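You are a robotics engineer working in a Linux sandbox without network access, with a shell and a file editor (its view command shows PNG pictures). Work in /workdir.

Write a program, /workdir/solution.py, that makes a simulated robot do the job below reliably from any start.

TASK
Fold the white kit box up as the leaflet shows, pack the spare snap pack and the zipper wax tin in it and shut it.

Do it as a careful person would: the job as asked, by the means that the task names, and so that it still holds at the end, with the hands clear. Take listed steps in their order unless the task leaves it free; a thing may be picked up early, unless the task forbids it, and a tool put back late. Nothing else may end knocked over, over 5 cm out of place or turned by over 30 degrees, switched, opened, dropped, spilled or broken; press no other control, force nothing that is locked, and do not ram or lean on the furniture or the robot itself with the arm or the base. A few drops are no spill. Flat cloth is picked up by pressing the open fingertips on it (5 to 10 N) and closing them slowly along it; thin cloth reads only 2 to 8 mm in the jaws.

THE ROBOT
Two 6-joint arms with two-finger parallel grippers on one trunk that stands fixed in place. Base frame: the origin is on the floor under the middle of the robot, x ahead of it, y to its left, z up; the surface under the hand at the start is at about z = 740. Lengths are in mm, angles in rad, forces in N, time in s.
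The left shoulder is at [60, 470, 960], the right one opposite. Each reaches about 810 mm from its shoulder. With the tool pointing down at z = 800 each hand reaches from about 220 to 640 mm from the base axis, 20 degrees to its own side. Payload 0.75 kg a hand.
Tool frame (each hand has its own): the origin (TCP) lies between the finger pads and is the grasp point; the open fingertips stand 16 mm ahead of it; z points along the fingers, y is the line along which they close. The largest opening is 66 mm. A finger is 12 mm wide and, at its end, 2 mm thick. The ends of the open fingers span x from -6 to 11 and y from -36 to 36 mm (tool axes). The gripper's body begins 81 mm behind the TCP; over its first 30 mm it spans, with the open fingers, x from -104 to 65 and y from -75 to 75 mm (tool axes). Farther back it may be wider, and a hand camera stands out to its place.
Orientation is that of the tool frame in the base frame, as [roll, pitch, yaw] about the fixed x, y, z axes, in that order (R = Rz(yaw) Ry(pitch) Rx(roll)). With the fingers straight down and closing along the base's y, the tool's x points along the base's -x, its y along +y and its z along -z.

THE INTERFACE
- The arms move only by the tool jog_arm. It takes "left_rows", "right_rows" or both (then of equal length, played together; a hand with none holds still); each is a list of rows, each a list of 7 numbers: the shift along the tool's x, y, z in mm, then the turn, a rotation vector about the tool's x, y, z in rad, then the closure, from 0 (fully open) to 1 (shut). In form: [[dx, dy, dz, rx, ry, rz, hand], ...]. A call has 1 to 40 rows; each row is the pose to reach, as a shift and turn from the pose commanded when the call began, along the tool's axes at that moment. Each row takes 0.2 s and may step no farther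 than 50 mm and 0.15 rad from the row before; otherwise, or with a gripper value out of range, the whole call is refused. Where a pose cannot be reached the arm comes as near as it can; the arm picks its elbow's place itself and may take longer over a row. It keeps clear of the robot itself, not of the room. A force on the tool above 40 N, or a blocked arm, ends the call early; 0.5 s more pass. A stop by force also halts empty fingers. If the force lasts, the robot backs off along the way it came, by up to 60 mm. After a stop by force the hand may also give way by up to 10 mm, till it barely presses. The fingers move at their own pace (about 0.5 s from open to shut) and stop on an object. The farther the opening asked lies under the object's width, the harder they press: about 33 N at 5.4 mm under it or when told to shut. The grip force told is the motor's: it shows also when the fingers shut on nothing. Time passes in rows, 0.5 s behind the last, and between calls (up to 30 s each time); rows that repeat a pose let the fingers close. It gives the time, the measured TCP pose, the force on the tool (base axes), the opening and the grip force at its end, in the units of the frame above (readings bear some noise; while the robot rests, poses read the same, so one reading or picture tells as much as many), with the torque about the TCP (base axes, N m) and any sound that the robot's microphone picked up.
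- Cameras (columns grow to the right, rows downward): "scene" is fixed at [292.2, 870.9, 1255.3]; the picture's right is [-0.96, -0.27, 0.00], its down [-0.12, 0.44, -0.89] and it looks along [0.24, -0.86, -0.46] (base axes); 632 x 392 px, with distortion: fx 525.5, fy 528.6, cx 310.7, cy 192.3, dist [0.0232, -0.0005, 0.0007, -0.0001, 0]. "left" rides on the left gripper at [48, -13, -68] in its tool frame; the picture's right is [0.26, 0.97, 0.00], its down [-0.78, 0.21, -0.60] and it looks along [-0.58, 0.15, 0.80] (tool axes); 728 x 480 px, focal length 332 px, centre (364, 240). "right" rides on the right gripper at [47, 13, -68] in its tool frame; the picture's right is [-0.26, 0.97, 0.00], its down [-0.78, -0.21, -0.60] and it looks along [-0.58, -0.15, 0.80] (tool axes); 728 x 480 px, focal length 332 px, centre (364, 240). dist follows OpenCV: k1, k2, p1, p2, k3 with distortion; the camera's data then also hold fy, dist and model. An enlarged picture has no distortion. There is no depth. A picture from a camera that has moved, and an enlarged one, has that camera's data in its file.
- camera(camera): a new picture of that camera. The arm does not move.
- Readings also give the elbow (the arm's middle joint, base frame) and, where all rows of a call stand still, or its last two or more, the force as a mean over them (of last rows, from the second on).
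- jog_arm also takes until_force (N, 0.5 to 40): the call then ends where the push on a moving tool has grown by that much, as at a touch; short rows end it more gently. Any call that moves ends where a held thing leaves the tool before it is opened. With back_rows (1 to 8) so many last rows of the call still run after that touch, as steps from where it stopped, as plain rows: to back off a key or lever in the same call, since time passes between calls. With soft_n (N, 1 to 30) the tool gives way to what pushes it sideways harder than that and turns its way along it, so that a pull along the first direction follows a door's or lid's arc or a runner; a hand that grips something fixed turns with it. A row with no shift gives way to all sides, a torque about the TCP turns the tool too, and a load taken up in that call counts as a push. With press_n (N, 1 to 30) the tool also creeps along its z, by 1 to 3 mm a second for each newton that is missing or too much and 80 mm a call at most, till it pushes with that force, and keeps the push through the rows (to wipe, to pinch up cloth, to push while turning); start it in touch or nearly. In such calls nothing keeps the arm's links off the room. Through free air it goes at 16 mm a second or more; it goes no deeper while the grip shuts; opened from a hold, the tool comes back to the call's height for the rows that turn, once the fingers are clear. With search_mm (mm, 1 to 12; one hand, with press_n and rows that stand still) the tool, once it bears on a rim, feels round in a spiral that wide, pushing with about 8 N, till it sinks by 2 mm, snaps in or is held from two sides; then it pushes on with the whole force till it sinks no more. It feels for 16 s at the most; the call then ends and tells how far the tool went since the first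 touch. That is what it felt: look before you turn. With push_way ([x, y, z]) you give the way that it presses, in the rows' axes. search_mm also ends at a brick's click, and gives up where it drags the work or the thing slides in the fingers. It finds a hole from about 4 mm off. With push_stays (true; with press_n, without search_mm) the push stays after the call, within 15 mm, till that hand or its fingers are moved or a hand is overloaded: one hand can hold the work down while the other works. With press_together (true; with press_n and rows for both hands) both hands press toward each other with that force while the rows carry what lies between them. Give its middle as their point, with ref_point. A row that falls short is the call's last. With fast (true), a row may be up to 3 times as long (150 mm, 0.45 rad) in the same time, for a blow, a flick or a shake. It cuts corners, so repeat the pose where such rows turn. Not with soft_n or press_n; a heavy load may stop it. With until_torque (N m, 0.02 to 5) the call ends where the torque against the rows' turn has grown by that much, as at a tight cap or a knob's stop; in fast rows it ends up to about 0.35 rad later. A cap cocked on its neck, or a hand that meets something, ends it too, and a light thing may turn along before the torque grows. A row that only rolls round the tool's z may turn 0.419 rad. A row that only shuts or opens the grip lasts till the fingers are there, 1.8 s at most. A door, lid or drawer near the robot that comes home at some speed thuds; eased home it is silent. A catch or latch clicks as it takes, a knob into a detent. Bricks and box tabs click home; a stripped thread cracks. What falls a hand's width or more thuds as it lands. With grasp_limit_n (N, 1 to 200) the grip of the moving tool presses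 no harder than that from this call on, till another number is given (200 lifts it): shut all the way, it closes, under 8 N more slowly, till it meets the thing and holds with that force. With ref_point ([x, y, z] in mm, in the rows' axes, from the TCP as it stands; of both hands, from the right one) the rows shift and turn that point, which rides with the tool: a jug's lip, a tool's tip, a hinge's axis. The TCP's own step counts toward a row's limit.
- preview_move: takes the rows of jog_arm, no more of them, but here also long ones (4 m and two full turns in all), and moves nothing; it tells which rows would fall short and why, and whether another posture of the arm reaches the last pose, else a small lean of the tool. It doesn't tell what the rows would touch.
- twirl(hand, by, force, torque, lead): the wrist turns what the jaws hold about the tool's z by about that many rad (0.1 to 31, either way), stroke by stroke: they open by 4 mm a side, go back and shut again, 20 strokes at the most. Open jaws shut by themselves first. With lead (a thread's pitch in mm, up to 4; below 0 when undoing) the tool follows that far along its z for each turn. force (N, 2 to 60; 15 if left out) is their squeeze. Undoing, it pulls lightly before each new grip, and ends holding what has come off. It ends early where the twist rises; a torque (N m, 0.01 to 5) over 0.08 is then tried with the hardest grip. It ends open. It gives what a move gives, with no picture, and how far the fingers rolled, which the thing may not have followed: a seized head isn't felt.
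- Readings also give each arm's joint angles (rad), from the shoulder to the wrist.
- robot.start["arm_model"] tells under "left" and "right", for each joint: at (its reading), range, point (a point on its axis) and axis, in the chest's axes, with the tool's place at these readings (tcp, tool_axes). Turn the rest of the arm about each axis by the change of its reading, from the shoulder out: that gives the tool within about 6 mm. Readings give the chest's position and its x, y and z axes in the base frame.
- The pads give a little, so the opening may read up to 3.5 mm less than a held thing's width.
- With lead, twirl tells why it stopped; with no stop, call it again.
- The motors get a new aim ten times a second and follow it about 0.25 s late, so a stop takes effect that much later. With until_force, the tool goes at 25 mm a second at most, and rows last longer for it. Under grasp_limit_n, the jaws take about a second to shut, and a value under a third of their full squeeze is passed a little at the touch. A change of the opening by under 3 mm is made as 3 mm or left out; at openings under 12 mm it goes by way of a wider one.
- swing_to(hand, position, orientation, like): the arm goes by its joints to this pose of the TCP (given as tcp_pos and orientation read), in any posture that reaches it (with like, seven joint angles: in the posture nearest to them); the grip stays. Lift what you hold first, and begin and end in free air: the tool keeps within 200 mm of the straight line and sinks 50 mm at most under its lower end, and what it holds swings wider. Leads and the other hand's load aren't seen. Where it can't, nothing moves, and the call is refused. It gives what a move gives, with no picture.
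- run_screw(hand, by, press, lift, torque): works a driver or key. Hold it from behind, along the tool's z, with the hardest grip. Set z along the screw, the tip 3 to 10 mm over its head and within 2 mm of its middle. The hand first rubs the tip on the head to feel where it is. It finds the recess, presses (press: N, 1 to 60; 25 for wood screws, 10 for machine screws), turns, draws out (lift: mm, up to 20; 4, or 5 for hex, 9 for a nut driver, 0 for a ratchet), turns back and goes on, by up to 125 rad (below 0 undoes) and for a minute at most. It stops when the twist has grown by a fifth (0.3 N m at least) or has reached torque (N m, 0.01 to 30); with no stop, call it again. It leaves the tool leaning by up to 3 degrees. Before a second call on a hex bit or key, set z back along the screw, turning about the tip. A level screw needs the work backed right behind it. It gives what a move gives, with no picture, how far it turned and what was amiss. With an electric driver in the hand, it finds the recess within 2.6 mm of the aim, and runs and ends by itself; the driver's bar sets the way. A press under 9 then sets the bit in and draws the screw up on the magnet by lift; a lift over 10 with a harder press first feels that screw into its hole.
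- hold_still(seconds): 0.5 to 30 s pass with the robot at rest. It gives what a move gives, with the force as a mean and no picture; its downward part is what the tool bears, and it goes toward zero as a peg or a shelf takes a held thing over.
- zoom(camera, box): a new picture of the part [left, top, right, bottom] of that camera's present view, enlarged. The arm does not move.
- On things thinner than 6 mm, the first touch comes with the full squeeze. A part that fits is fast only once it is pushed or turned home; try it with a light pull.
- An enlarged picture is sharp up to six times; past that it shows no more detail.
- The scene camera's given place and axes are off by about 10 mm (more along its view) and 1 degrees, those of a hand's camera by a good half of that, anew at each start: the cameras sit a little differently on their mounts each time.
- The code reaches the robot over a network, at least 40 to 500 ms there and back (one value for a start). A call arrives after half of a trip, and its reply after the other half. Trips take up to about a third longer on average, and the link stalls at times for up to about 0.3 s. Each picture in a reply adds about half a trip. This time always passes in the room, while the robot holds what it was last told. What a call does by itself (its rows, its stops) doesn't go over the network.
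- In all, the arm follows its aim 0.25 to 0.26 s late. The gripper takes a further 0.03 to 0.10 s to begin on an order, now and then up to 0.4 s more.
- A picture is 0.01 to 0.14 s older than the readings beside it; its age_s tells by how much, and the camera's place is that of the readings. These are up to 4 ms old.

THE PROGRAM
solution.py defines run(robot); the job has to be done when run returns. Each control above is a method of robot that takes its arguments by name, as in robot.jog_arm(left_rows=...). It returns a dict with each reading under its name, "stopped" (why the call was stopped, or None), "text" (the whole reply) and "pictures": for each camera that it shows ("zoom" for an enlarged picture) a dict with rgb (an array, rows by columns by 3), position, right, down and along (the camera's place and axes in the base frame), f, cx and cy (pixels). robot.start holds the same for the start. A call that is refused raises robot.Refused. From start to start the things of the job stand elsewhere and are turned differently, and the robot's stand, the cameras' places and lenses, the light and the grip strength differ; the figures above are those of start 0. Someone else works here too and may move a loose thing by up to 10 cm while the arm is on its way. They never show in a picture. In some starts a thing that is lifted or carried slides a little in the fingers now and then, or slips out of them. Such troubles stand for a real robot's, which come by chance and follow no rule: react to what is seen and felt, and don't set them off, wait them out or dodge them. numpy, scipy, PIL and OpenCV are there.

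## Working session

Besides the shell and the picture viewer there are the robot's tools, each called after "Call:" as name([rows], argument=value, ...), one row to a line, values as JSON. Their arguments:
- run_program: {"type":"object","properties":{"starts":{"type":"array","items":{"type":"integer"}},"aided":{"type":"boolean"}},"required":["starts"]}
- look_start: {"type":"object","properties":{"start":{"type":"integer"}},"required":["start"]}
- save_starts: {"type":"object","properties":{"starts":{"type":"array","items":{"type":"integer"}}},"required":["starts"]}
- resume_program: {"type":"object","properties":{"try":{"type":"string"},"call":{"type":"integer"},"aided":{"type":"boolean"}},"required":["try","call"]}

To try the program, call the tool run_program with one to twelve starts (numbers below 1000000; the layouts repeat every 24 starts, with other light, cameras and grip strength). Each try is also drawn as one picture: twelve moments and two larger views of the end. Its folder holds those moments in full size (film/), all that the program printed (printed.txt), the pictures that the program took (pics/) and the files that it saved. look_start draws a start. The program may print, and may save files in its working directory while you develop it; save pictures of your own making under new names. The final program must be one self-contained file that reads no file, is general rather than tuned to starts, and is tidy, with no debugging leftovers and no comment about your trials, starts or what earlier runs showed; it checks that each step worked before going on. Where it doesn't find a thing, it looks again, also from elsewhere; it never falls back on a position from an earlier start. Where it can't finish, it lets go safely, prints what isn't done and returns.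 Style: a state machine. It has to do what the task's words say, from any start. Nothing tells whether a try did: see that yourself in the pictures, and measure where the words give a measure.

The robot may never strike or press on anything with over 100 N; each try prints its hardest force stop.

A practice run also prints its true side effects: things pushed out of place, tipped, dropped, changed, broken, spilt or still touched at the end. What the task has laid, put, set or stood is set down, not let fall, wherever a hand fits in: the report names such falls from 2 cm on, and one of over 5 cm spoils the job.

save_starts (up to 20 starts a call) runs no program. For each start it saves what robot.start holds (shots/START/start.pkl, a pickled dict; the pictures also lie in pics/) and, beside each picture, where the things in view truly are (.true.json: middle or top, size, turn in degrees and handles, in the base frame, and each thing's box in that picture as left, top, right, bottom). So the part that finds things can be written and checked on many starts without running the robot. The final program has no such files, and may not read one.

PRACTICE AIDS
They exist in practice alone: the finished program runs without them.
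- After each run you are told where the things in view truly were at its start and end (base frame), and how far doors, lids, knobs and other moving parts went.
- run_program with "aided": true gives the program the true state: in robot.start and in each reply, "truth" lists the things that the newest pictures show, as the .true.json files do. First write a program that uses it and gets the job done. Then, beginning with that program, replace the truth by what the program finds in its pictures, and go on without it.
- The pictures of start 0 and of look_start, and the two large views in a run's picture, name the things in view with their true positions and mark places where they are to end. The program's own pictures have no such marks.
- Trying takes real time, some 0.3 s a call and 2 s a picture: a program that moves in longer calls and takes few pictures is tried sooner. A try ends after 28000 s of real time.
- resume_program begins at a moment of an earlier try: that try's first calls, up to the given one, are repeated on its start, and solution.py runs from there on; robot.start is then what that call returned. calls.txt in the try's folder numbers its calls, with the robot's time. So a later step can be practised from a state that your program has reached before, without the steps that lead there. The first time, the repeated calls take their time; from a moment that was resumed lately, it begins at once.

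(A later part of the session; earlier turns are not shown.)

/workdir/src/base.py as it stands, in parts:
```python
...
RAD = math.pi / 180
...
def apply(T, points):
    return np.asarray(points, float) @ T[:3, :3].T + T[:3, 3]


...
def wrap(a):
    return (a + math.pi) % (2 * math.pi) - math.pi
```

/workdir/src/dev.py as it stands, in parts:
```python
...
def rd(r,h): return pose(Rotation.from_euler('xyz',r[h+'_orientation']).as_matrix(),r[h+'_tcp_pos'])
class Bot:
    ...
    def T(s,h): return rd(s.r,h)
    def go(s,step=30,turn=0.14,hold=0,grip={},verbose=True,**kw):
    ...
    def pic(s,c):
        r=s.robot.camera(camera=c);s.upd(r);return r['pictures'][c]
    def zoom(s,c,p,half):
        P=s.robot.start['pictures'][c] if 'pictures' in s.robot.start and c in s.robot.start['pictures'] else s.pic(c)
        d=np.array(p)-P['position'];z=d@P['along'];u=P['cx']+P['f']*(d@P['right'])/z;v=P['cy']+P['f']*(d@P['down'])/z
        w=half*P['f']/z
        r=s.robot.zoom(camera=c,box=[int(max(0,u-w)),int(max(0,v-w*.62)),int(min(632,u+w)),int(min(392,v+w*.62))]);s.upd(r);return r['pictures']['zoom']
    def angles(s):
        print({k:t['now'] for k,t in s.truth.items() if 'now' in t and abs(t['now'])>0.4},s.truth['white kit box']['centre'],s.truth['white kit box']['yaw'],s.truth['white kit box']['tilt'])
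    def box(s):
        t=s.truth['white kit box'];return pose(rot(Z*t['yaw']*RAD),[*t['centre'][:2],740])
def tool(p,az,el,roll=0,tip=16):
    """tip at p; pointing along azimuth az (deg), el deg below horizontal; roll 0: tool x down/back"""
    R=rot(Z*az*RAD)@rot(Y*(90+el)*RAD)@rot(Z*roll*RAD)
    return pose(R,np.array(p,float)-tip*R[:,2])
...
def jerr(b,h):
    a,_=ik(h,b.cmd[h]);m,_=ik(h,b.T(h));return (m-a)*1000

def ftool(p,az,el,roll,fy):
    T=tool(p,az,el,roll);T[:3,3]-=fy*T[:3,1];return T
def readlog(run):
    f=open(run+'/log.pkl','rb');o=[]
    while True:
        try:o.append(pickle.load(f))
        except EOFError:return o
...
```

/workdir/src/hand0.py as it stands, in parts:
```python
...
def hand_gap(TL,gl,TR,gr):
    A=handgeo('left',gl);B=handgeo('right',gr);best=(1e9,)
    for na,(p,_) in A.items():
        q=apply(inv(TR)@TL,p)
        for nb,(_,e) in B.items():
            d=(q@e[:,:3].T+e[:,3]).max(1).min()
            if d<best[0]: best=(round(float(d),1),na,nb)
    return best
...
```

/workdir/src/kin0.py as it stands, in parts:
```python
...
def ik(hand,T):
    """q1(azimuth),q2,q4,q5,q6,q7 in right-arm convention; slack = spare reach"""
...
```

View /workdir/pics/m.png

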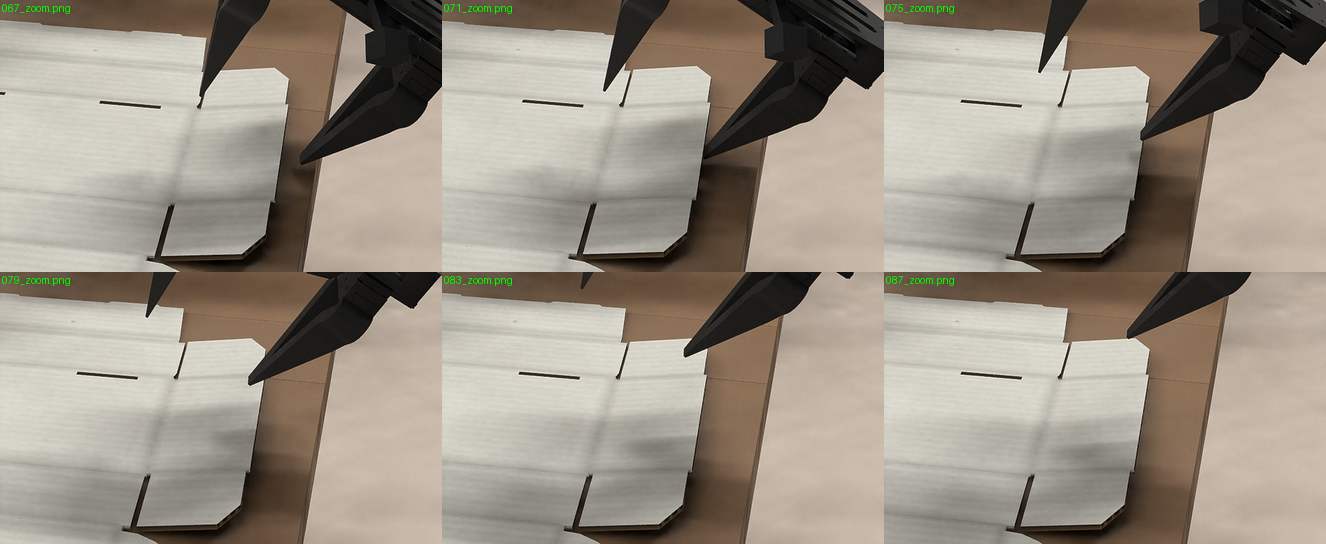

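```bash
cd /workdir; ls; cat src/base.py src/kin0.py src/hand0.py src/dev.py; cat solution.py
```

```text
geo0.py
geo1.py
mont.py
pics
runs
shots
solution.py
src
start0
t1.py
t2.py
import math
import numpy as np
import cv2
from scipy.spatial.transform import Rotation

X, Y, Z = np.eye(3)
RAD = math.pi / 180


def unit(v):
    v = np.asarray(v, float)
    return v / np.linalg.norm(v)


def rot(vector):
    return cv2.Rodrigues(np.asarray(vector, float))[0]


def rotvec(matrix):
    return Rotation.from_matrix(matrix).as_rotvec()


def pose(R=None, p=(0, 0, 0)):
    T = np.eye(4)
    if R is not None:
        T[:3, :3] = R
    T[:3, 3] = p
    return T


def inv(T):
    return pose(T[:3, :3].T, -T[:3, :3].T @ T[:3, 3])


def apply(T, points):
    return np.asarray(points, float) @ T[:3, :3].T + T[:3, 3]


def turn_about(point, vector):
    R = rot(vector)
    return pose(R, np.asarray(point, float) - R @ np.asarray(point, float))


def blend(A, B, t):
    return pose(A[:3, :3] @ rot(t * rotvec(A[:3, :3].T @ B[:3, :3])), (1 - t) * A[:3, 3] + t * B[:3, 3])


def axes(z, x=None, y=None):
    z = unit(z)
    if x is not None:
        x = unit(np.asarray(x, float) - z * (z @ x))
        return np.column_stack([x, np.cross(z, x), z])
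    y = unit(np.asarray(y, float) - z * (z @ y))
    return np.column_stack([np.cross(y, z), y, z])


def wrap(a):
    return (a + math.pi) % (2 * math.pi) - math.pi
from base import *
SH={'left':np.array([60,470,960.]),'right':np.array([60,-470,960.])}
L1=305.9;L2=300.;L3=199.8;A0=0.1965
def ik(hand,T):
    """q1(azimuth),q2,q4,q5,q6,q7 in right-arm convention; slack = spare reach"""
    R=T[:3,:3];w=T[:3,3]-L3*R[:,2]-SH[hand]
    az=math.atan2(w[1],w[0]);r=math.hypot(w[0],w[1]);d=np.linalg.norm(w)
    slack=L1+L2-d
    d=min(d,L1+L2-1e-6)
    bend=math.acos((d*d-L1*L1-L2*L2)/(2*L1*L2))
    up=math.atan2(r,w[2])-math.atan2(L2*math.sin(bend),L1+L2*math.cos(bend))
    q2=up-A0;q4=bend+A0
    F=rot(Z*az)@rot(Y*(q2+q4))
    M=F.T@R
    q6=math.acos(np.clip(M[2,2],-1,1));q5=math.atan2(M[1,2],M[0,2]);q7=math.atan2(M[2,1],-M[2,0])
    return np.array([az,q2,q4,q5,q6,q7]),slack
if __name__=='__main__':
    import pickle
    for s in range(3):
      d=pickle.load(open(f'/workdir/shots/{s}/start.pkl','rb'))
      for h in SH:
        T=pose(Rotation.from_euler('xyz',d[h+'_orientation']).as_matrix(),d[h+'_tcp_pos'])
        print(h,ik(h,T),d[h+'_joint angles'])
def fk(hand,q):
    """returns T and 6x6 jacobian (m, rad)"""
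    R=np.eye(3);p=SH[hand].copy();ax=[];pt=[]
    steps=[(Z,None),(Y,L1*np.array([math.sin(A0),0,math.cos(A0)])),(Y,L2*Z),(Z,None),(Y,None),(Z,L3*Z)]
    for a,(k,d) in zip(q,steps):
        ax.append(R@k);pt.append(p.copy());R=R@rot(k*a)
        if d is not None:p=p+R@d
    J=np.array([np.r_[np.cross(a,p-o)/1000,a] for a,o in zip(ax,pt)]).T
    return pose(R,p),J
from base import *
from scipy.spatial import ConvexHull
def cub(x0,x1,y0,y1,z0,z1): return np.array([[x,y,z] for x in (x0,x1) for y in (y0,y1) for z in (z0,z1)],float)
def finger(gap,s):
    P=[]
    for d,x0,x1,y0,y1 in [(0,-4,8,0,2),(62,-26,30,4.5,26),(72,-26,30,5,27.5),(97,-18,22,6,27.5)]:
        P+=[[x,s*(gap/2+y),16-d] for x in (x0,x1) for y in (y0,y1)]
    return np.array(P)
def hand_parts(hand,gap):
    cy=-13 if hand=='left' else 13
    return dict(f1=finger(gap,1),f2=finger(gap,-1),rail=cub(-20,22,-75,75,-103,-75),plate=cub(-35,35,-45,45,-104,-96),cam=cub(40,66,cy-13,cy+13,-90,-63),
      mount=np.vstack([cub(-108,-60,-22,22,-135,-90),cub(-60,-20,-12,12,-150,-125)]),motor=cub(-38,22,-16,16,-152,-106),wrist=cub(-25,25,-28,28,-215,-150))
def samples(P,step=4):
    H=ConvexHull(P);o=[]
    for t in H.simplices:
        a,b,c=P[t];n=int(max(np.linalg.norm(a-b),np.linalg.norm(a-c),np.linalg.norm(b-c))/step)+1
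        i,j=np.meshgrid(np.arange(n+1),np.arange(n+1));m=i+j<=n
        o.append(a+np.outer(i[m]/n,b-a)+np.outer(j[m]/n,c-a))
    o=np.vstack(o);_,k=np.unique(np.round(o/(step*.7)),axis=0,return_index=True)
    return np.vstack([o[k],P])
_c={}
def handgeo(hand,gap):
    k=hand,round(gap)
    if k not in _c: _c[k]={n:(samples(P),np.unique(ConvexHull(P).equations.round(4),axis=0)) for n,P in hand_parts(*k).items()}
    return _c[k]
def hand_gap(TL,gl,TR,gr):
    A=handgeo('left',gl);B=handgeo('right',gr);best=(1e9,)
    for na,(p,_) in A.items():
        q=apply(inv(TR)@TL,p)
        for nb,(_,e) in B.items():
            d=(q@e[:,:3].T+e[:,3]).max(1).min()
            if d<best[0]: best=(round(float(d),1),na,nb)
    return best
def wire(im,P,T,pts,col):
    from dev import proj
    H=ConvexHull(pts);uv=proj(P,T,pts)
    for i,t in enumerate(H.simplices):
        for k in range(3):
            j=H.neighbors[i][k]
            if H.equations[i,:3]@H.equations[j,:3]<.999:
                a,b=[t[m] for m in range(3) if m!=k]
                if apply(T,pts[[a,b]])[:,2].min()>5: cv2.line(im,tuple((uv[a]*16).astype(int)),tuple((uv[b]*16).astype(int)),col,1,cv2.LINE_AA,4)
from base import *
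from kin0 import *
import time, pickle
np.set_printoptions(precision=1,suppress=True,linewidth=200)
def rd(r,h): return pose(Rotation.from_euler('xyz',r[h+'_orientation']).as_matrix(),r[h+'_tcp_pos'])
class Bot:
    def __init__(s,robot):
        s.robot=robot;s.r=robot.start
        s.cmd={h:rd(s.r,h) for h in SH}
        if s.r['time_s']<.1:
            for h in SH: s.cmd[h][:3,:3]=np.diag([-1.,1,-1])
        s.grip={h:(1. if s.r[h+'_finger_gap']<10 else 0.) for h in SH}
        s.truth={};s.upd(s.r)
    def upd(s,r):
        for t in r.get('truth') or []: s.truth[t['name'].replace('white kit box ','')]=t
    def T(s,h): return rd(s.r,h)
    def go(s,step=30,turn=0.14,hold=0,grip={},verbose=True,**kw):
        paths={h:kw.pop(h) for h in list(kw) if h in SH}
        for h in paths:
            if not isinstance(paths[h],list): paths[h]=[paths[h]]
        s.grip.update(grip)
        n=len(next(iter(paths.values())));seq={h:[] for h in paths};prev={h:s.cmd[h] for h in paths}
        for i in range(n):
            k=1
            for h in paths:
                D=inv(prev[h])@paths[h][i]
                k=max(k,math.ceil(np.linalg.norm(D[:3,3])/step),math.ceil(np.linalg.norm(rotvec(D[:3,:3]))/turn))
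            for h in paths:
                seq[h]+=[blend(prev[h],paths[h][i],(j+1)/k) for j in range(k)];prev[h]=paths[h][i]
        for h in paths: seq[h]+=[seq[h][-1]]*hold
        N=len(seq[h])
        for a in range(0,N,40):
            rows={}
            for h in paths:
                rows[h+'_rows']=[[*map(float,D[:3,3]),*map(float,rotvec(D[:3,:3])),s.grip[h]] for D in (inv(s.cmd[h])@T for T in seq[h][a:a+40])]
                s.cmd[h]=seq[h][a:a+40][-1]
            t=time.time();s.r=s.robot.jog_arm(**rows,**kw);s.upd(s.r)
            pickle.dump(dict(cmd=dict(s.cmd),r={k:v for k,v in s.r.items() if k!='pictures'},kw=kw),open('log.pkl','ab'))
            if verbose:
                for h in paths:
                    M=s.T(h);print(f"t={s.r['time_s']:.1f} ({time.time()-t:.1f}s) {h} pos",M[:3,3],'err',M[:3,3]-s.cmd[h][:3,3],rotvec(M[:3,:3]@s.cmd[h][:3,:3].T)/RAD,'F',s.r[h+'_ft_force'],'gap',s.r[h+'_finger_gap'],s.r['stopped'] or '')
            if extra(s.r): print('  !',extra(s.r))
            if s.r['stopped']:
                for h in paths: s.cmd[h]=s.T(h)
                break
        return s.r
    def settle(s,h,T,n=2,zgain=1):
        s.go(**{h:T},verbose=False)
        for i in range(n):
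            M=s.T(h);C=s.cmd[h].copy();C[:3,3]+=(T[:3,3]-M[:3,3])*[1,1,zgain];C[:3,:3]=T[:3,:3]@M[:3,:3].T@C[:3,:3];s.go(**{h:C},verbose=False)
    def pic(s,c):
        r=s.robot.camera(camera=c);s.upd(r);return r['pictures'][c]
    def zoom(s,c,p,half):
        P=s.robot.start['pictures'][c] if 'pictures' in s.robot.start and c in s.robot.start['pictures'] else s.pic(c)
        d=np.array(p)-P['position'];z=d@P['along'];u=P['cx']+P['f']*(d@P['right'])/z;v=P['cy']+P['f']*(d@P['down'])/z
        w=half*P['f']/z
        r=s.robot.zoom(camera=c,box=[int(max(0,u-w)),int(max(0,v-w*.62)),int(min(632,u+w)),int(min(392,v+w*.62))]);s.upd(r);return r['pictures']['zoom']
    def angles(s):
        print({k:t['now'] for k,t in s.truth.items() if 'now' in t and abs(t['now'])>0.4},s.truth['white kit box']['centre'],s.truth['white kit box']['yaw'],s.truth['white kit box']['tilt'])
    def box(s):
        t=s.truth['white kit box'];return pose(rot(Z*t['yaw']*RAD),[*t['centre'][:2],740])
def tool(p,az,el,roll=0,tip=16):
    """tip at p; pointing along azimuth az (deg), el deg below horizontal; roll 0: tool x down/back"""
    R=rot(Z*az*RAD)@rot(Y*(90+el)*RAD)@rot(Z*roll*RAD)
    return pose(R,np.array(p,float)-tip*R[:,2])
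import json
from PIL import Image
def loadpic(path):
    d=json.load(open(path.replace('.png','.json')));d={k:(np.array(v) if isinstance(v,list) else v) for k,v in d.items()}
    d['rgb']=np.array(Image.open(path).convert('RGB'));return d
def camT(P):
    R=np.column_stack([P['right'],P['down'],P['along']]);U,_,V=np.linalg.svd(R);return pose(U@V,P['position'])
def proj(P,T,pts):
    q=apply(T,pts);return np.stack([P['cx']+P['f']*q[...,0]/q[...,2],P['cy']+P.get('fy',P['f'])*q[...,1]/q[...,2]],-1)
def jerr(b,h):
    a,_=ik(h,b.cmd[h]);m,_=ik(h,b.T(h));return (m-a)*1000

def ftool(p,az,el,roll,fy):
    T=tool(p,az,el,roll);T[:3,3]-=fy*T[:3,1];return T
def readlog(run):
    f=open(run+'/log.pkl','rb');o=[]
    while True:
        try:o.append(pickle.load(f))
        except EOFError:return o
def extra(r):
    return [l for l in r['text'].split('\n') if not l.startswith(('time_s','left_','right_','chest','stops so far','left joints','right joints'))]
import sys; sys.path.insert(0,'/workdir/src')
from dev import *
from hand0 import *
def run(robot):
    b=Bot(robot);h='left'
    def R(x,z,y=0): return tool([x,y,z],70,53,0)
    b.go(left=ftool([290,120,880],0,72,90,-34),verbose=False)
    b.go(right=R(450,800,-10),verbose=False);b.go(right=R(450,728,-10),verbose=False);b.go(right=R(490,728,80),verbose=False,step=15)
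    b.go(right=R(490,800,70),verbose=False);b.go(right=tool([430,-200,850],70,70,0),verbose=False)
    def look(tag):
        b.zoom('scene',[380,100,770],120);b.pic('right');print(tag,b.r['left_finger_gap'],b.r['left_ft_force'],end=' ');b.angles()
    b.pic('right');b.angles();B=b.box()
    def L(u,z,el=55): 
        b.go(left=B@ftool([u,0,z],0,el,90,-34),verbose=False)
    L(-150,60);L(-150,-7);look('down');L(-125,-7);look('in');L(-120,25);look('up');L(-115,40);look('up');L(-110,55);look('up');L(-110,65);look('up')
```

View /workdir/start0/pics/000_scene.png

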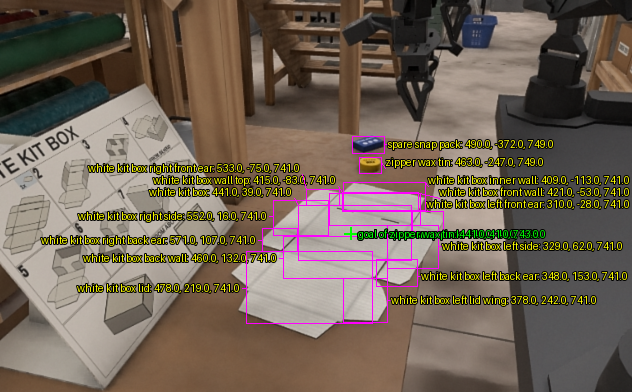

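```bash
cd /workdir; ls pics runs; ls runs/016_start20 runs/016_start20/pics; cat shots/0/pics/*scene*.true.json | head -c 3500
```

```text
pics:
all0.png
all1.png
m.png
m1.png
z.png

runs:
002_start1
004_start5
005_start3
006_start3
007_start3
008_start20
009_start20
010_start20
011_start20
012_start20
013_start20
014_start20
015_start20
016_start20
runs/016_start20:
calls.txt
film
film.png
log.pkl
pics
printed.txt
solution.py

runs/016_start20/pics:
054_right.json
054_right.png
063_right.json
063_right.png
066_scene.json
066_scene.png
067_zoom.json
067_zoom.png
068_right.json
068_right.png
070_scene.json
070_scene.png
071_zoom.json
071_zoom.png
072_right.json
072_right.png
074_scene.json
074_scene.png
075_zoom.json
075_zoom.png
076_right.json
076_right.png
078_scene.json
078_scene.png
079_zoom.json
079_zoom.png
080_right.json
080_right.png
082_scene.json
082_scene.png
083_zoom.json
083_zoom.png
084_right.json
084_right.png
086_scene.json
086_scene.png
087_zoom.json
087_zoom.png
088_right.json
088_right.png
{"time_s": 0.0, "things": [{"name": "white kit box", "centre": [441.0, 39.0, 741.0], "size": [173.0, 133.0, 3.0], "yaw": -12.0, "tilt": 0, "foot_top_z": [740.0, 743.0], "box": [298, 205, 411, 260]}, {"name": "spare snap pack", "centre": [490.0, -372.0, 749.0], "size": [68.0, 46.0, 18.0], "yaw": -129.0, "tilt": 0, "foot_top_z": [740.0, 758.0], "box": [352, 136, 384, 153]}, {"name": "white kit box inside", "top": [441.0, 41.0, 743.0], "size": [146.0, 96.0], "yaw": -12.0}, {"name": "zipper wax tin", "centre": [463.0, -247.0, 749.0], "size": [50.0, 50.0, 18.0], "yaw": -159.0, "tilt": 0, "foot_top_z": [740.0, 758.0], "box": [359, 157, 381, 173]}, {"name": "white kit box left side", "centre": [329.0, 62.0, 741.0], "moves": "turns", "axis": [0.2, 0.98, 0.0], "pivot": [356.0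, 57.0, 741.0], "now": -0.0, "shut_open": [90.0, 0.0], "box": [387, 225, 438, 268]}, {"name": "white kit box left back ear", "centre": [348.0, 153.0, 741.0], "handles": [[363.0, 173.0, 741.0]], "moves": "turns", "axis": [0.98, -0.2, 0.0], "pivot": [341.0, 124.0, 741.0], "now": 0.0, "shut_open": [90.0, 0.0], "box": [376, 259, 417, 286]}, {"name": "white kit box left front ear", "centre": [310.0, -28.0, 741.0], "handles": [[316.0, -53.0, 741.0]], "moves": "turns", "axis": [-0.98, 0.2, 0.0], "pivot": [315.0, 1.0, 741.0], "now": -0.0, "shut_open": [90.0, 0.0], "box": [412, 211, 443, 231]}, {"name": "white kit box back wall", "centre": [460.0, 132.0, 741.0], "moves": "turns", "axis": [0.98, -0.2, 0.0], "pivot": [454.0, 104.0, 741.0], "now": -0.0, "shut_open": [90.0, 0.0], "box": [283, 236, 387, 278]}, {"name": "white kit box front wall", "centre": [421.0, -53.0, 741.0], "moves": "turns", "axis": [-0.98, 0.2, 0.0], "pivot": [427.0, -26.0, 741.0], "now": -0.0, "shut_open": [90.0, 0.0], "box": [329, 193, 420, 225]}, {"name": "white kit box wall top", "centre": [415.0, -83.0, 741.0], "moves": "turns", "axis": [-0.98, 0.2, 0.0], "pivot": [416.0, -80.0, 741.0], "now": -0.0, "shut_open": [90.0, 0.0], "box": [342, 192, 418, 211]}, {"name": "white kit box left lid wing", "centre": [378.0, 242.0, 741.0], "handles": [[363.0, 259.0, 741.0]], "moves": "turns", "axis": [0.2, 0.98, 0.0], "pivot": [398.0, 235.0, 741.0], "now": 0.0, "shut_open": [90.0, 0.0], "box": [343, 278, 387, 322]}, {"name": "white kit box inner wall", "centre": [409.0, -113.0, 741.0], "handles": [[405.0, -132.0, 741.0]], "moves": "turns", "axis": [-0.98, 0.2, 0.0], "pivot": [415.0, -87.0, 741.0], "now": -0.0, "shut_open": [90.0, 0.0], "box": [343, 182, 425, 210]}, {"name": "white kit box lid", "centre": [478.0, 219.0, 741.0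], "moves": "turns", "axis": [0.98, -0.2, 0.0], "pivot": [465.0, 158.0, 741.0], "now": 0.0, "shut_open": [90.0, 0.0], "box": [246, 251, 372, 323]}, {"name": "white kit box right side", "centre": [552.0, 16.0, 741.0], "moves": "turns", "axis": [-0.2, -0.98, 0.0], "pivot": [525.0, 22.0, 741.0], "now": 0.0, "shut_open": [90.0, 0.0], "box": [273, 200, 328, 235]}, {"name": "white kit box right back ear", "centre": [571.0, 107.0, 741.0], "handles": [[571.0, 130.0, 741.0]], "moves": "turns", "axis": [0.98, -0.2, 0.0], "pivot": [566.0, 78.0, 741.0], "now": 0.0, "shut_open": [90.0, 0.0], "box": [262, 228, 297, 251]}, {"name": "white kit box right front ear", "centre": [533.0, -75.0, 741.0], "handles": [[525.0, -96.0, 741.0]], "moves": "turns", "axis": [-0.98, 0.2, 0.0], "pivot": [540.0, -46.0, 741.0], "now": -0.0, "shut_open": [90.0, 0.0], "box": [306, 189, 339, 205]}]}
```

```bash
cd /workdir; ls runs/002_start1/pics runs/004_start5/pics | head -80; ls; cat runs/016_start20/printed.txt
```

```text
runs/002_start1/pics:
000_left.json
000_left.png
000_right.json
000_right.png
000_scene.json
000_scene.png

runs/004_start5/pics:
000_left.json
000_left.png
000_right.json
000_right.png
000_scene.json
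000_scene.png
001_zoom.json
001_zoom.png
002_zoom.json
002_zoom.png
003_zoom.json
003_zoom.png
004_zoom.json
004_zoom.png
005_zoom.json
005_zoom.png
006_zoom.json
006_zoom.png
007_zoom.json
007_zoom.png
009_zoom.json
009_zoom.png
geo0.py
geo1.py
mont.py
pics
runs
shots
solution.py
src
start0
t1.py
t2.py
{'left side': 8.4, 'right side': 0.9, 'right lid wing': 0.8} [470.0, 92.0, 742.0] 2.0 0
down 66.0 [-2.8, 6.1, 2.1] {'left side': 8.4, 'right side': 0.9, 'right lid wing': 0.8} [470.0, 92.0, 742.0] 2.0 0
in 66.0 [-3.5, 6.2, 2.5] {'left side': 8.4, 'right side': 0.9, 'right lid wing': 0.8} [481.0, 93.0, 742.0] 2.0 0
up 66.0 [-1.7, 1.2, -3.3] {'left side': 8.3, 'right side': 0.9, 'right lid wing': 0.8} [483.0, 94.0, 742.0] 2.0 0
up 66.0 [-0.7, 2.0, -4.2] {'left side': 8.3, 'right side': 0.9, 'right lid wing': 0.8} [483.0, 94.0, 742.0] 2.0 0
up 66.0 [-0.4, 0.6, -4.8] {'left side': 8.3, 'right side': 0.9, 'right lid wing': 0.8} [483.0, 94.0, 742.0] 2.0 0
up 66.0 [-0.8, 0.3, -4.6] {'left side': 8.3, 'right side': 0.9, 'right lid wing': 0.8} [483.0, 94.0, 742.0] 2.0 0
```

View /workdir/runs/016_start20/film.png

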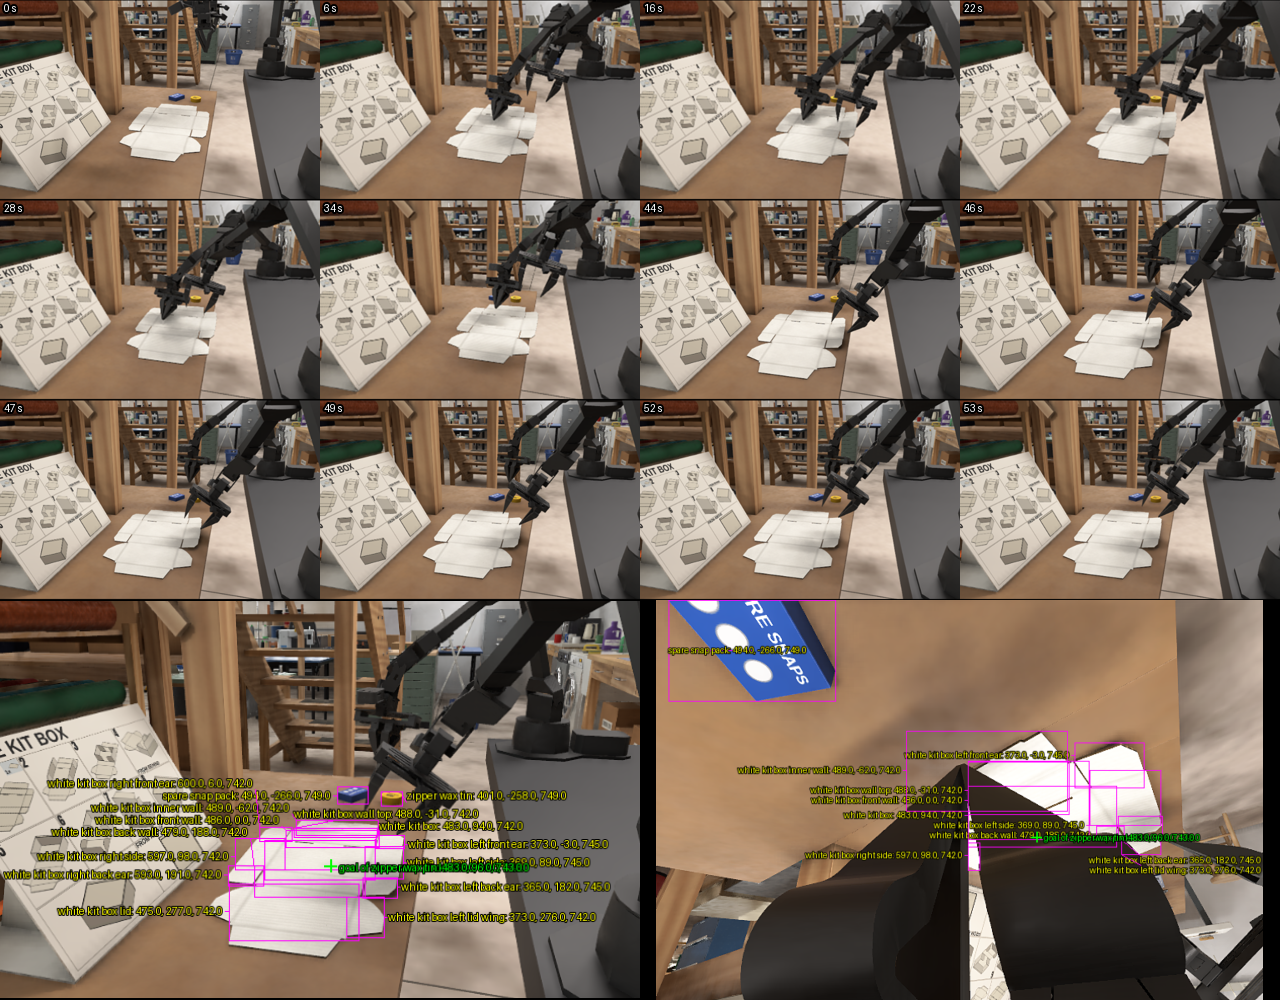

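```bash
cd /workdir; cat mont.py; python mont.py 3 0.7 'runs/004_start5/pics/00[1-6]_zoom.png'
```

```text
import sys,glob
from PIL import Image,ImageDraw
# mont.py cols scale files...
cols=int(sys.argv[1]);sc=float(sys.argv[2]);f=[p for a in sys.argv[3:] for p in sorted(glob.glob(a))]
I=[Image.open(p).convert('RGB') for p in f];w=int(max(i.width for i in I)*sc);h=int(max(i.height for i in I)*sc)
W=Image.new('RGB',(w*cols,h*((len(I)+cols-1)//cols)))
for k,i in enumerate(I):
    i=i.resize((int(i.width*sc),int(i.height*sc)),Image.LANCZOS);ImageDraw.Draw(i).text((2,2),f[k].split('/')[-1],fill=(0,255,0));W.paste(i,((k%cols)*w,(k//cols)*h))
W.save('/workdir/pics/m.png');print(W.size,len(I))
(1326, 544) 6
```

View /workdir/pics/m.png

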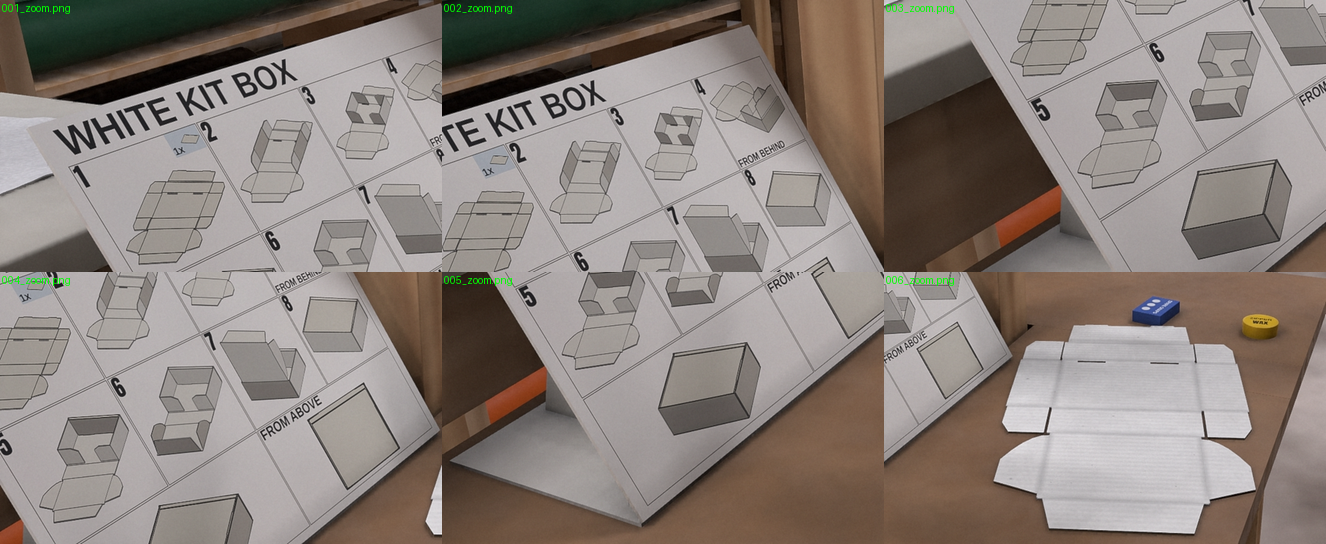

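```bash
cd /workdir; sed -n 45,70p runs/016_start20/calls.txt | cut -c1-200; python - <<'E'
import sys; sys.path.insert(0,'src')
from dev import *
for l in readlog('runs/016_start20'):
    for h in ['left']:
        M=rd(l['r'],h);print(l['r']['time_s'],apply(M,[[0,-34,16],[0,34,16]]).ravel(),apply(l['cmd'][h],[[0,-34,16]]).ravel(),l['r']['left_ft_force'])
E
```

```text
45 29.2 s camera
46 30.6 s jog_arm
47 30.7 s zoom
48 31.0 s camera
49 32.7 s jog_arm
50 34.0 s jog_arm
51 35.2 s jog_arm
52 37.3 s jog_arm
53 38.6 s jog_arm
54 41.3 s jog_arm
55 41.4 s camera
56 42.8 s jog_arm
57 44.0 s jog_arm
58 44.1 s camera
59 44.4 s zoom
60 44.6 s camera
61 45.5 s jog_arm
62 45.7 s camera
63 45.9 s zoom
64 46.1 s camera
65 47.2 s jog_arm
66 47.4 s camera
67 47.6 s zoom
68 47.8 s camera
69 48.8 s jog_arm
70 48.9 s camera
32.7 [287.  116.6 885.2 351.5 116.7 906.7] [290. 120. 880.] [3.7, -7.4, -1.0]
34.0 [286.8 117.6 885.3 351.3 117.6 906.8] [290. 120. 880.] [3.2, -6.9, -1.2]
35.2 [286.7 117.9 885.3 351.2 117.9 906.8] [290. 120. 880.] [3.3, -6.8, -2.0]
37.3 [286.5 118.3 885.  351.  118.5 906.5] [290. 120. 880.] [3.1, -5.4, -1.8]
38.6 [286.3 118.5 885.1 350.9 118.7 906.5] [290. 120. 880.] [3.2, -5.6, -1.2]
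41.3 [286.4 118.8 885.6 351.  119.  907. ] [290. 120. 880.] [3.0, -5.2, -1.0]
42.8 [319.6  86.4 816.8 375.1  89.6 856.1] [320.1  86.8 800. ] [-0.6, 5.7, 1.6]
44.0 [321.3  84.1 747.5 376.5  86.9 787.1] [320.1  86.8 733. ] [-2.8, 6.1, 2.1]
45.5 [342.   82.7 747.2 397.1  85.3 786.9] [345.1  87.6 733. ] [-3.5, 6.2, 2.5]
47.2 [345.1  89.5 760.8 400.9  91.  799.6] [350.1  87.8 765. ] [-1.7, 1.2, -3.3]
48.8 [350.4  89.4 776.  406.2  90.9 814.8] [355.1  88.  780. ] [-0.7, 2.0, -4.2]
50.3 [354.4  89.3 791.8 410.2  90.8 830.6] [360.1  88.2 795. ] [-0.4, 0.6, -4.8]
51.8 [354.8  89.2 802.4 410.6  90.9 841.2] [360.1  88.2 805. ] [-0.8, 0.3, -4.6]
```

```bash
cd /workdir; python - <<'E'
import sys,glob; sys.path.insert(0,'src')
from dev import *
for run in ['runs/012_start20','runs/015_start20','runs/016_start20']:
  prev={}
  print(run)
  for l in readlog(run):
    for h in ['left','right']:
        a,_=ik(h,l['cmd'][h]);m,_=ik(h,rd(l['r'],h))
        if h in prev and np.abs(a-prev[h]).max()>0.02 and apply(l['cmd'][h],[0,0,16])[2]>750:
            print(h[0],np.round(wrap(a-prev[h])*1000).astype(int),np.round(wrap(m-a)*1000,0).astype(int),np.round(a,2)[[1,2,4]])
        prev[h]=a
E
```

```text
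runs/012_start20
l [   0  113   16   57 -103  -95] [  3 -12 -15  -6  10   9] [0.8 1.4 0.9]
l [  0  31  -3  15 -23 -24] [  3 -11 -13  -5   8   8] [0.8 1.4 0.8]
l [ 16 -17 -25 -19  26  45] [-2 28  7  3  0 -4] [0.8 1.3 0.9]
l [ 26   2 -43 -19  20  52] [-1 26  6  2  0 -3] [0.8 1.3 0.9]
l [-72 -50  98  23  -3 -98] [  7  29 -12  -4   4   9] [0.7 1.4 0.9]
runs/015_start20
r [  -6 -148    4 -232  113  245] [-4 29 11  2 -7 -6] [0.7 1.4 0.4]
r [ -69  109 -218  -51  124   17] [  0 -10  18  -4  -3   1] [0.8 1.2 0.6]
l [  4 -39  -3 -15  37  25] [-6 33  5 -5  9  5] [0.8 1.4 0.9]
l [  4 -27  -6 -11  30  20] [-8 36  9 -5 10  2] [0.7 1.4 0.9]
l [  7 -23 -14 -11  32  24] [-10  37  14  -6  12   5] [0.7 1.4 0.9]
l [ 18  -4 -30 -11  27  33] [-19  36  10 -13  15   7] [0.7 1.4 0.9]
l [ -93  -61  116   22  -24 -117] [ 58  52 -62 -22  28  76] [0.7 1.5 0.9]
l [ 10  53  -2  14 -50 -14] [  5   3 -18  -4   6   9] [0.7 1.5 0.9]
l [ 101   22 -141  -42   81  155] [0 0 2 1 0 0] [0.7 1.3 0.9]
l [ 26  15 -47 -10  23  39] [ 0  3 -4  0  4  1] [0.7 1.3 1. ]
l [-117  -88  167   31  -40 -151] [  8  48 -25  -4   9  10] [0.7 1.5 0.9]
l [ 108   80 -152  -28   36  140] [  1   8 -11   1   6   2] [0.7 1.3 1. ]
l [ 34  33 -63 -11  19  46] [ 0  8 -7  2  1 -1] [0.8 1.2 1. ]
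l [-142 -113  215   39  -55 -186] [  5  49 -24  -3   9   8] [0.7 1.5 0.9]
runs/016_start20
r [  22 -259  299  -17   -8   21] [ -6  35 -22 -11   5   6] [0.7 1.5 0.4]
r [ -12 -178  107  -28   70   30] [ 0 28  3 -4 -9 -6] [1.  0.9 0.7]
r [-299 -677  954  -45   50 -294] [ 7 17 -5  8 -4  1] [0.3 1.9 0.7]
l [-108  236    8  508 -161 -560] [  2 -50  20  -7  -6   3] [0.5 1.8 0.8]
l [   0  158    2  136  -98 -186] [  1 -40  18   9  -7  -8] [0.7 1.8 0.7]
l [ 54  20 -44  -6 -15  62] [-11 -39  20  12  -3 -19] [0.7 1.8 0.7]
l [ 11 -72  -5 -70  40 102] [ -7   0  19  12 -12 -19] [0.6 1.8 0.7]
l [ 10 -29 -11 -33  20  54] [ -6   0  18  10 -12 -16] [0.6 1.7 0.7]
l [ 10 -27 -14 -32  21  53] [ -8  -3  19   8 -10 -15] [0.6 1.7 0.8]
l [  0 -21  -4 -19  17  26] [ -7  -5  19   6 -10 -15] [0.5 1.7 0.8]
```

```bash
cd /workdir; cat > solution.py <<'E'
import sys; sys.path.insert(0,'/workdir/src')
from dev import *
from hand0 import *
def swing(b,h,T):
    b.r=b.robot.swing_to(hand=h,position=T[:3,3].tolist(),orientation=Rotation.from_matrix(T[:3,:3]).as_euler('xyz').tolist());b.cmd[h]=T
    print(h,'swing err',b.T(h)[:3,3]-T[:3,3],jerr(b,h));
def run(robot):
    b=Bot(robot);h='left'
    def look(tag,z=True):
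        b.pic('left');print(tag,b.r['left_finger_gap'],b.r['left_ft_force'],apply(b.T('left'),[0,-34,16]),end=' ');b.angles()
    b.pic('right');b.angles();B=b.box()
    print(b.r['text'])
    def Lp(u,z,el=60,v=30): return B@ftool([u,v,z],0,el,90,-34)
    swing(b,'left',Lp(-155,70))
    H=lambda z:B@tool([30,-40,z],70,50,0)
    swing(b,'right',H(70))
    b.go(right=H(-14));print(hand_gap(Lp(-80,50),66,H(0),0))
    b.go(left=Lp(-155,-14));look('down')
    b.go(left=Lp(-125,-14));look('in')
    def arc(a,r=42): return Lp(-86.5-r*math.cos(a*RAD),r*math.sin(a*RAD)+4)
    b.go(left=[arc(20),arc(45)],verbose=False);look('45')
    b.go(left=Lp(-165,20),verbose=False);look('rel')
    b.zoom('scene',[400,90,770],120)
E
```

```text
(no output)
```

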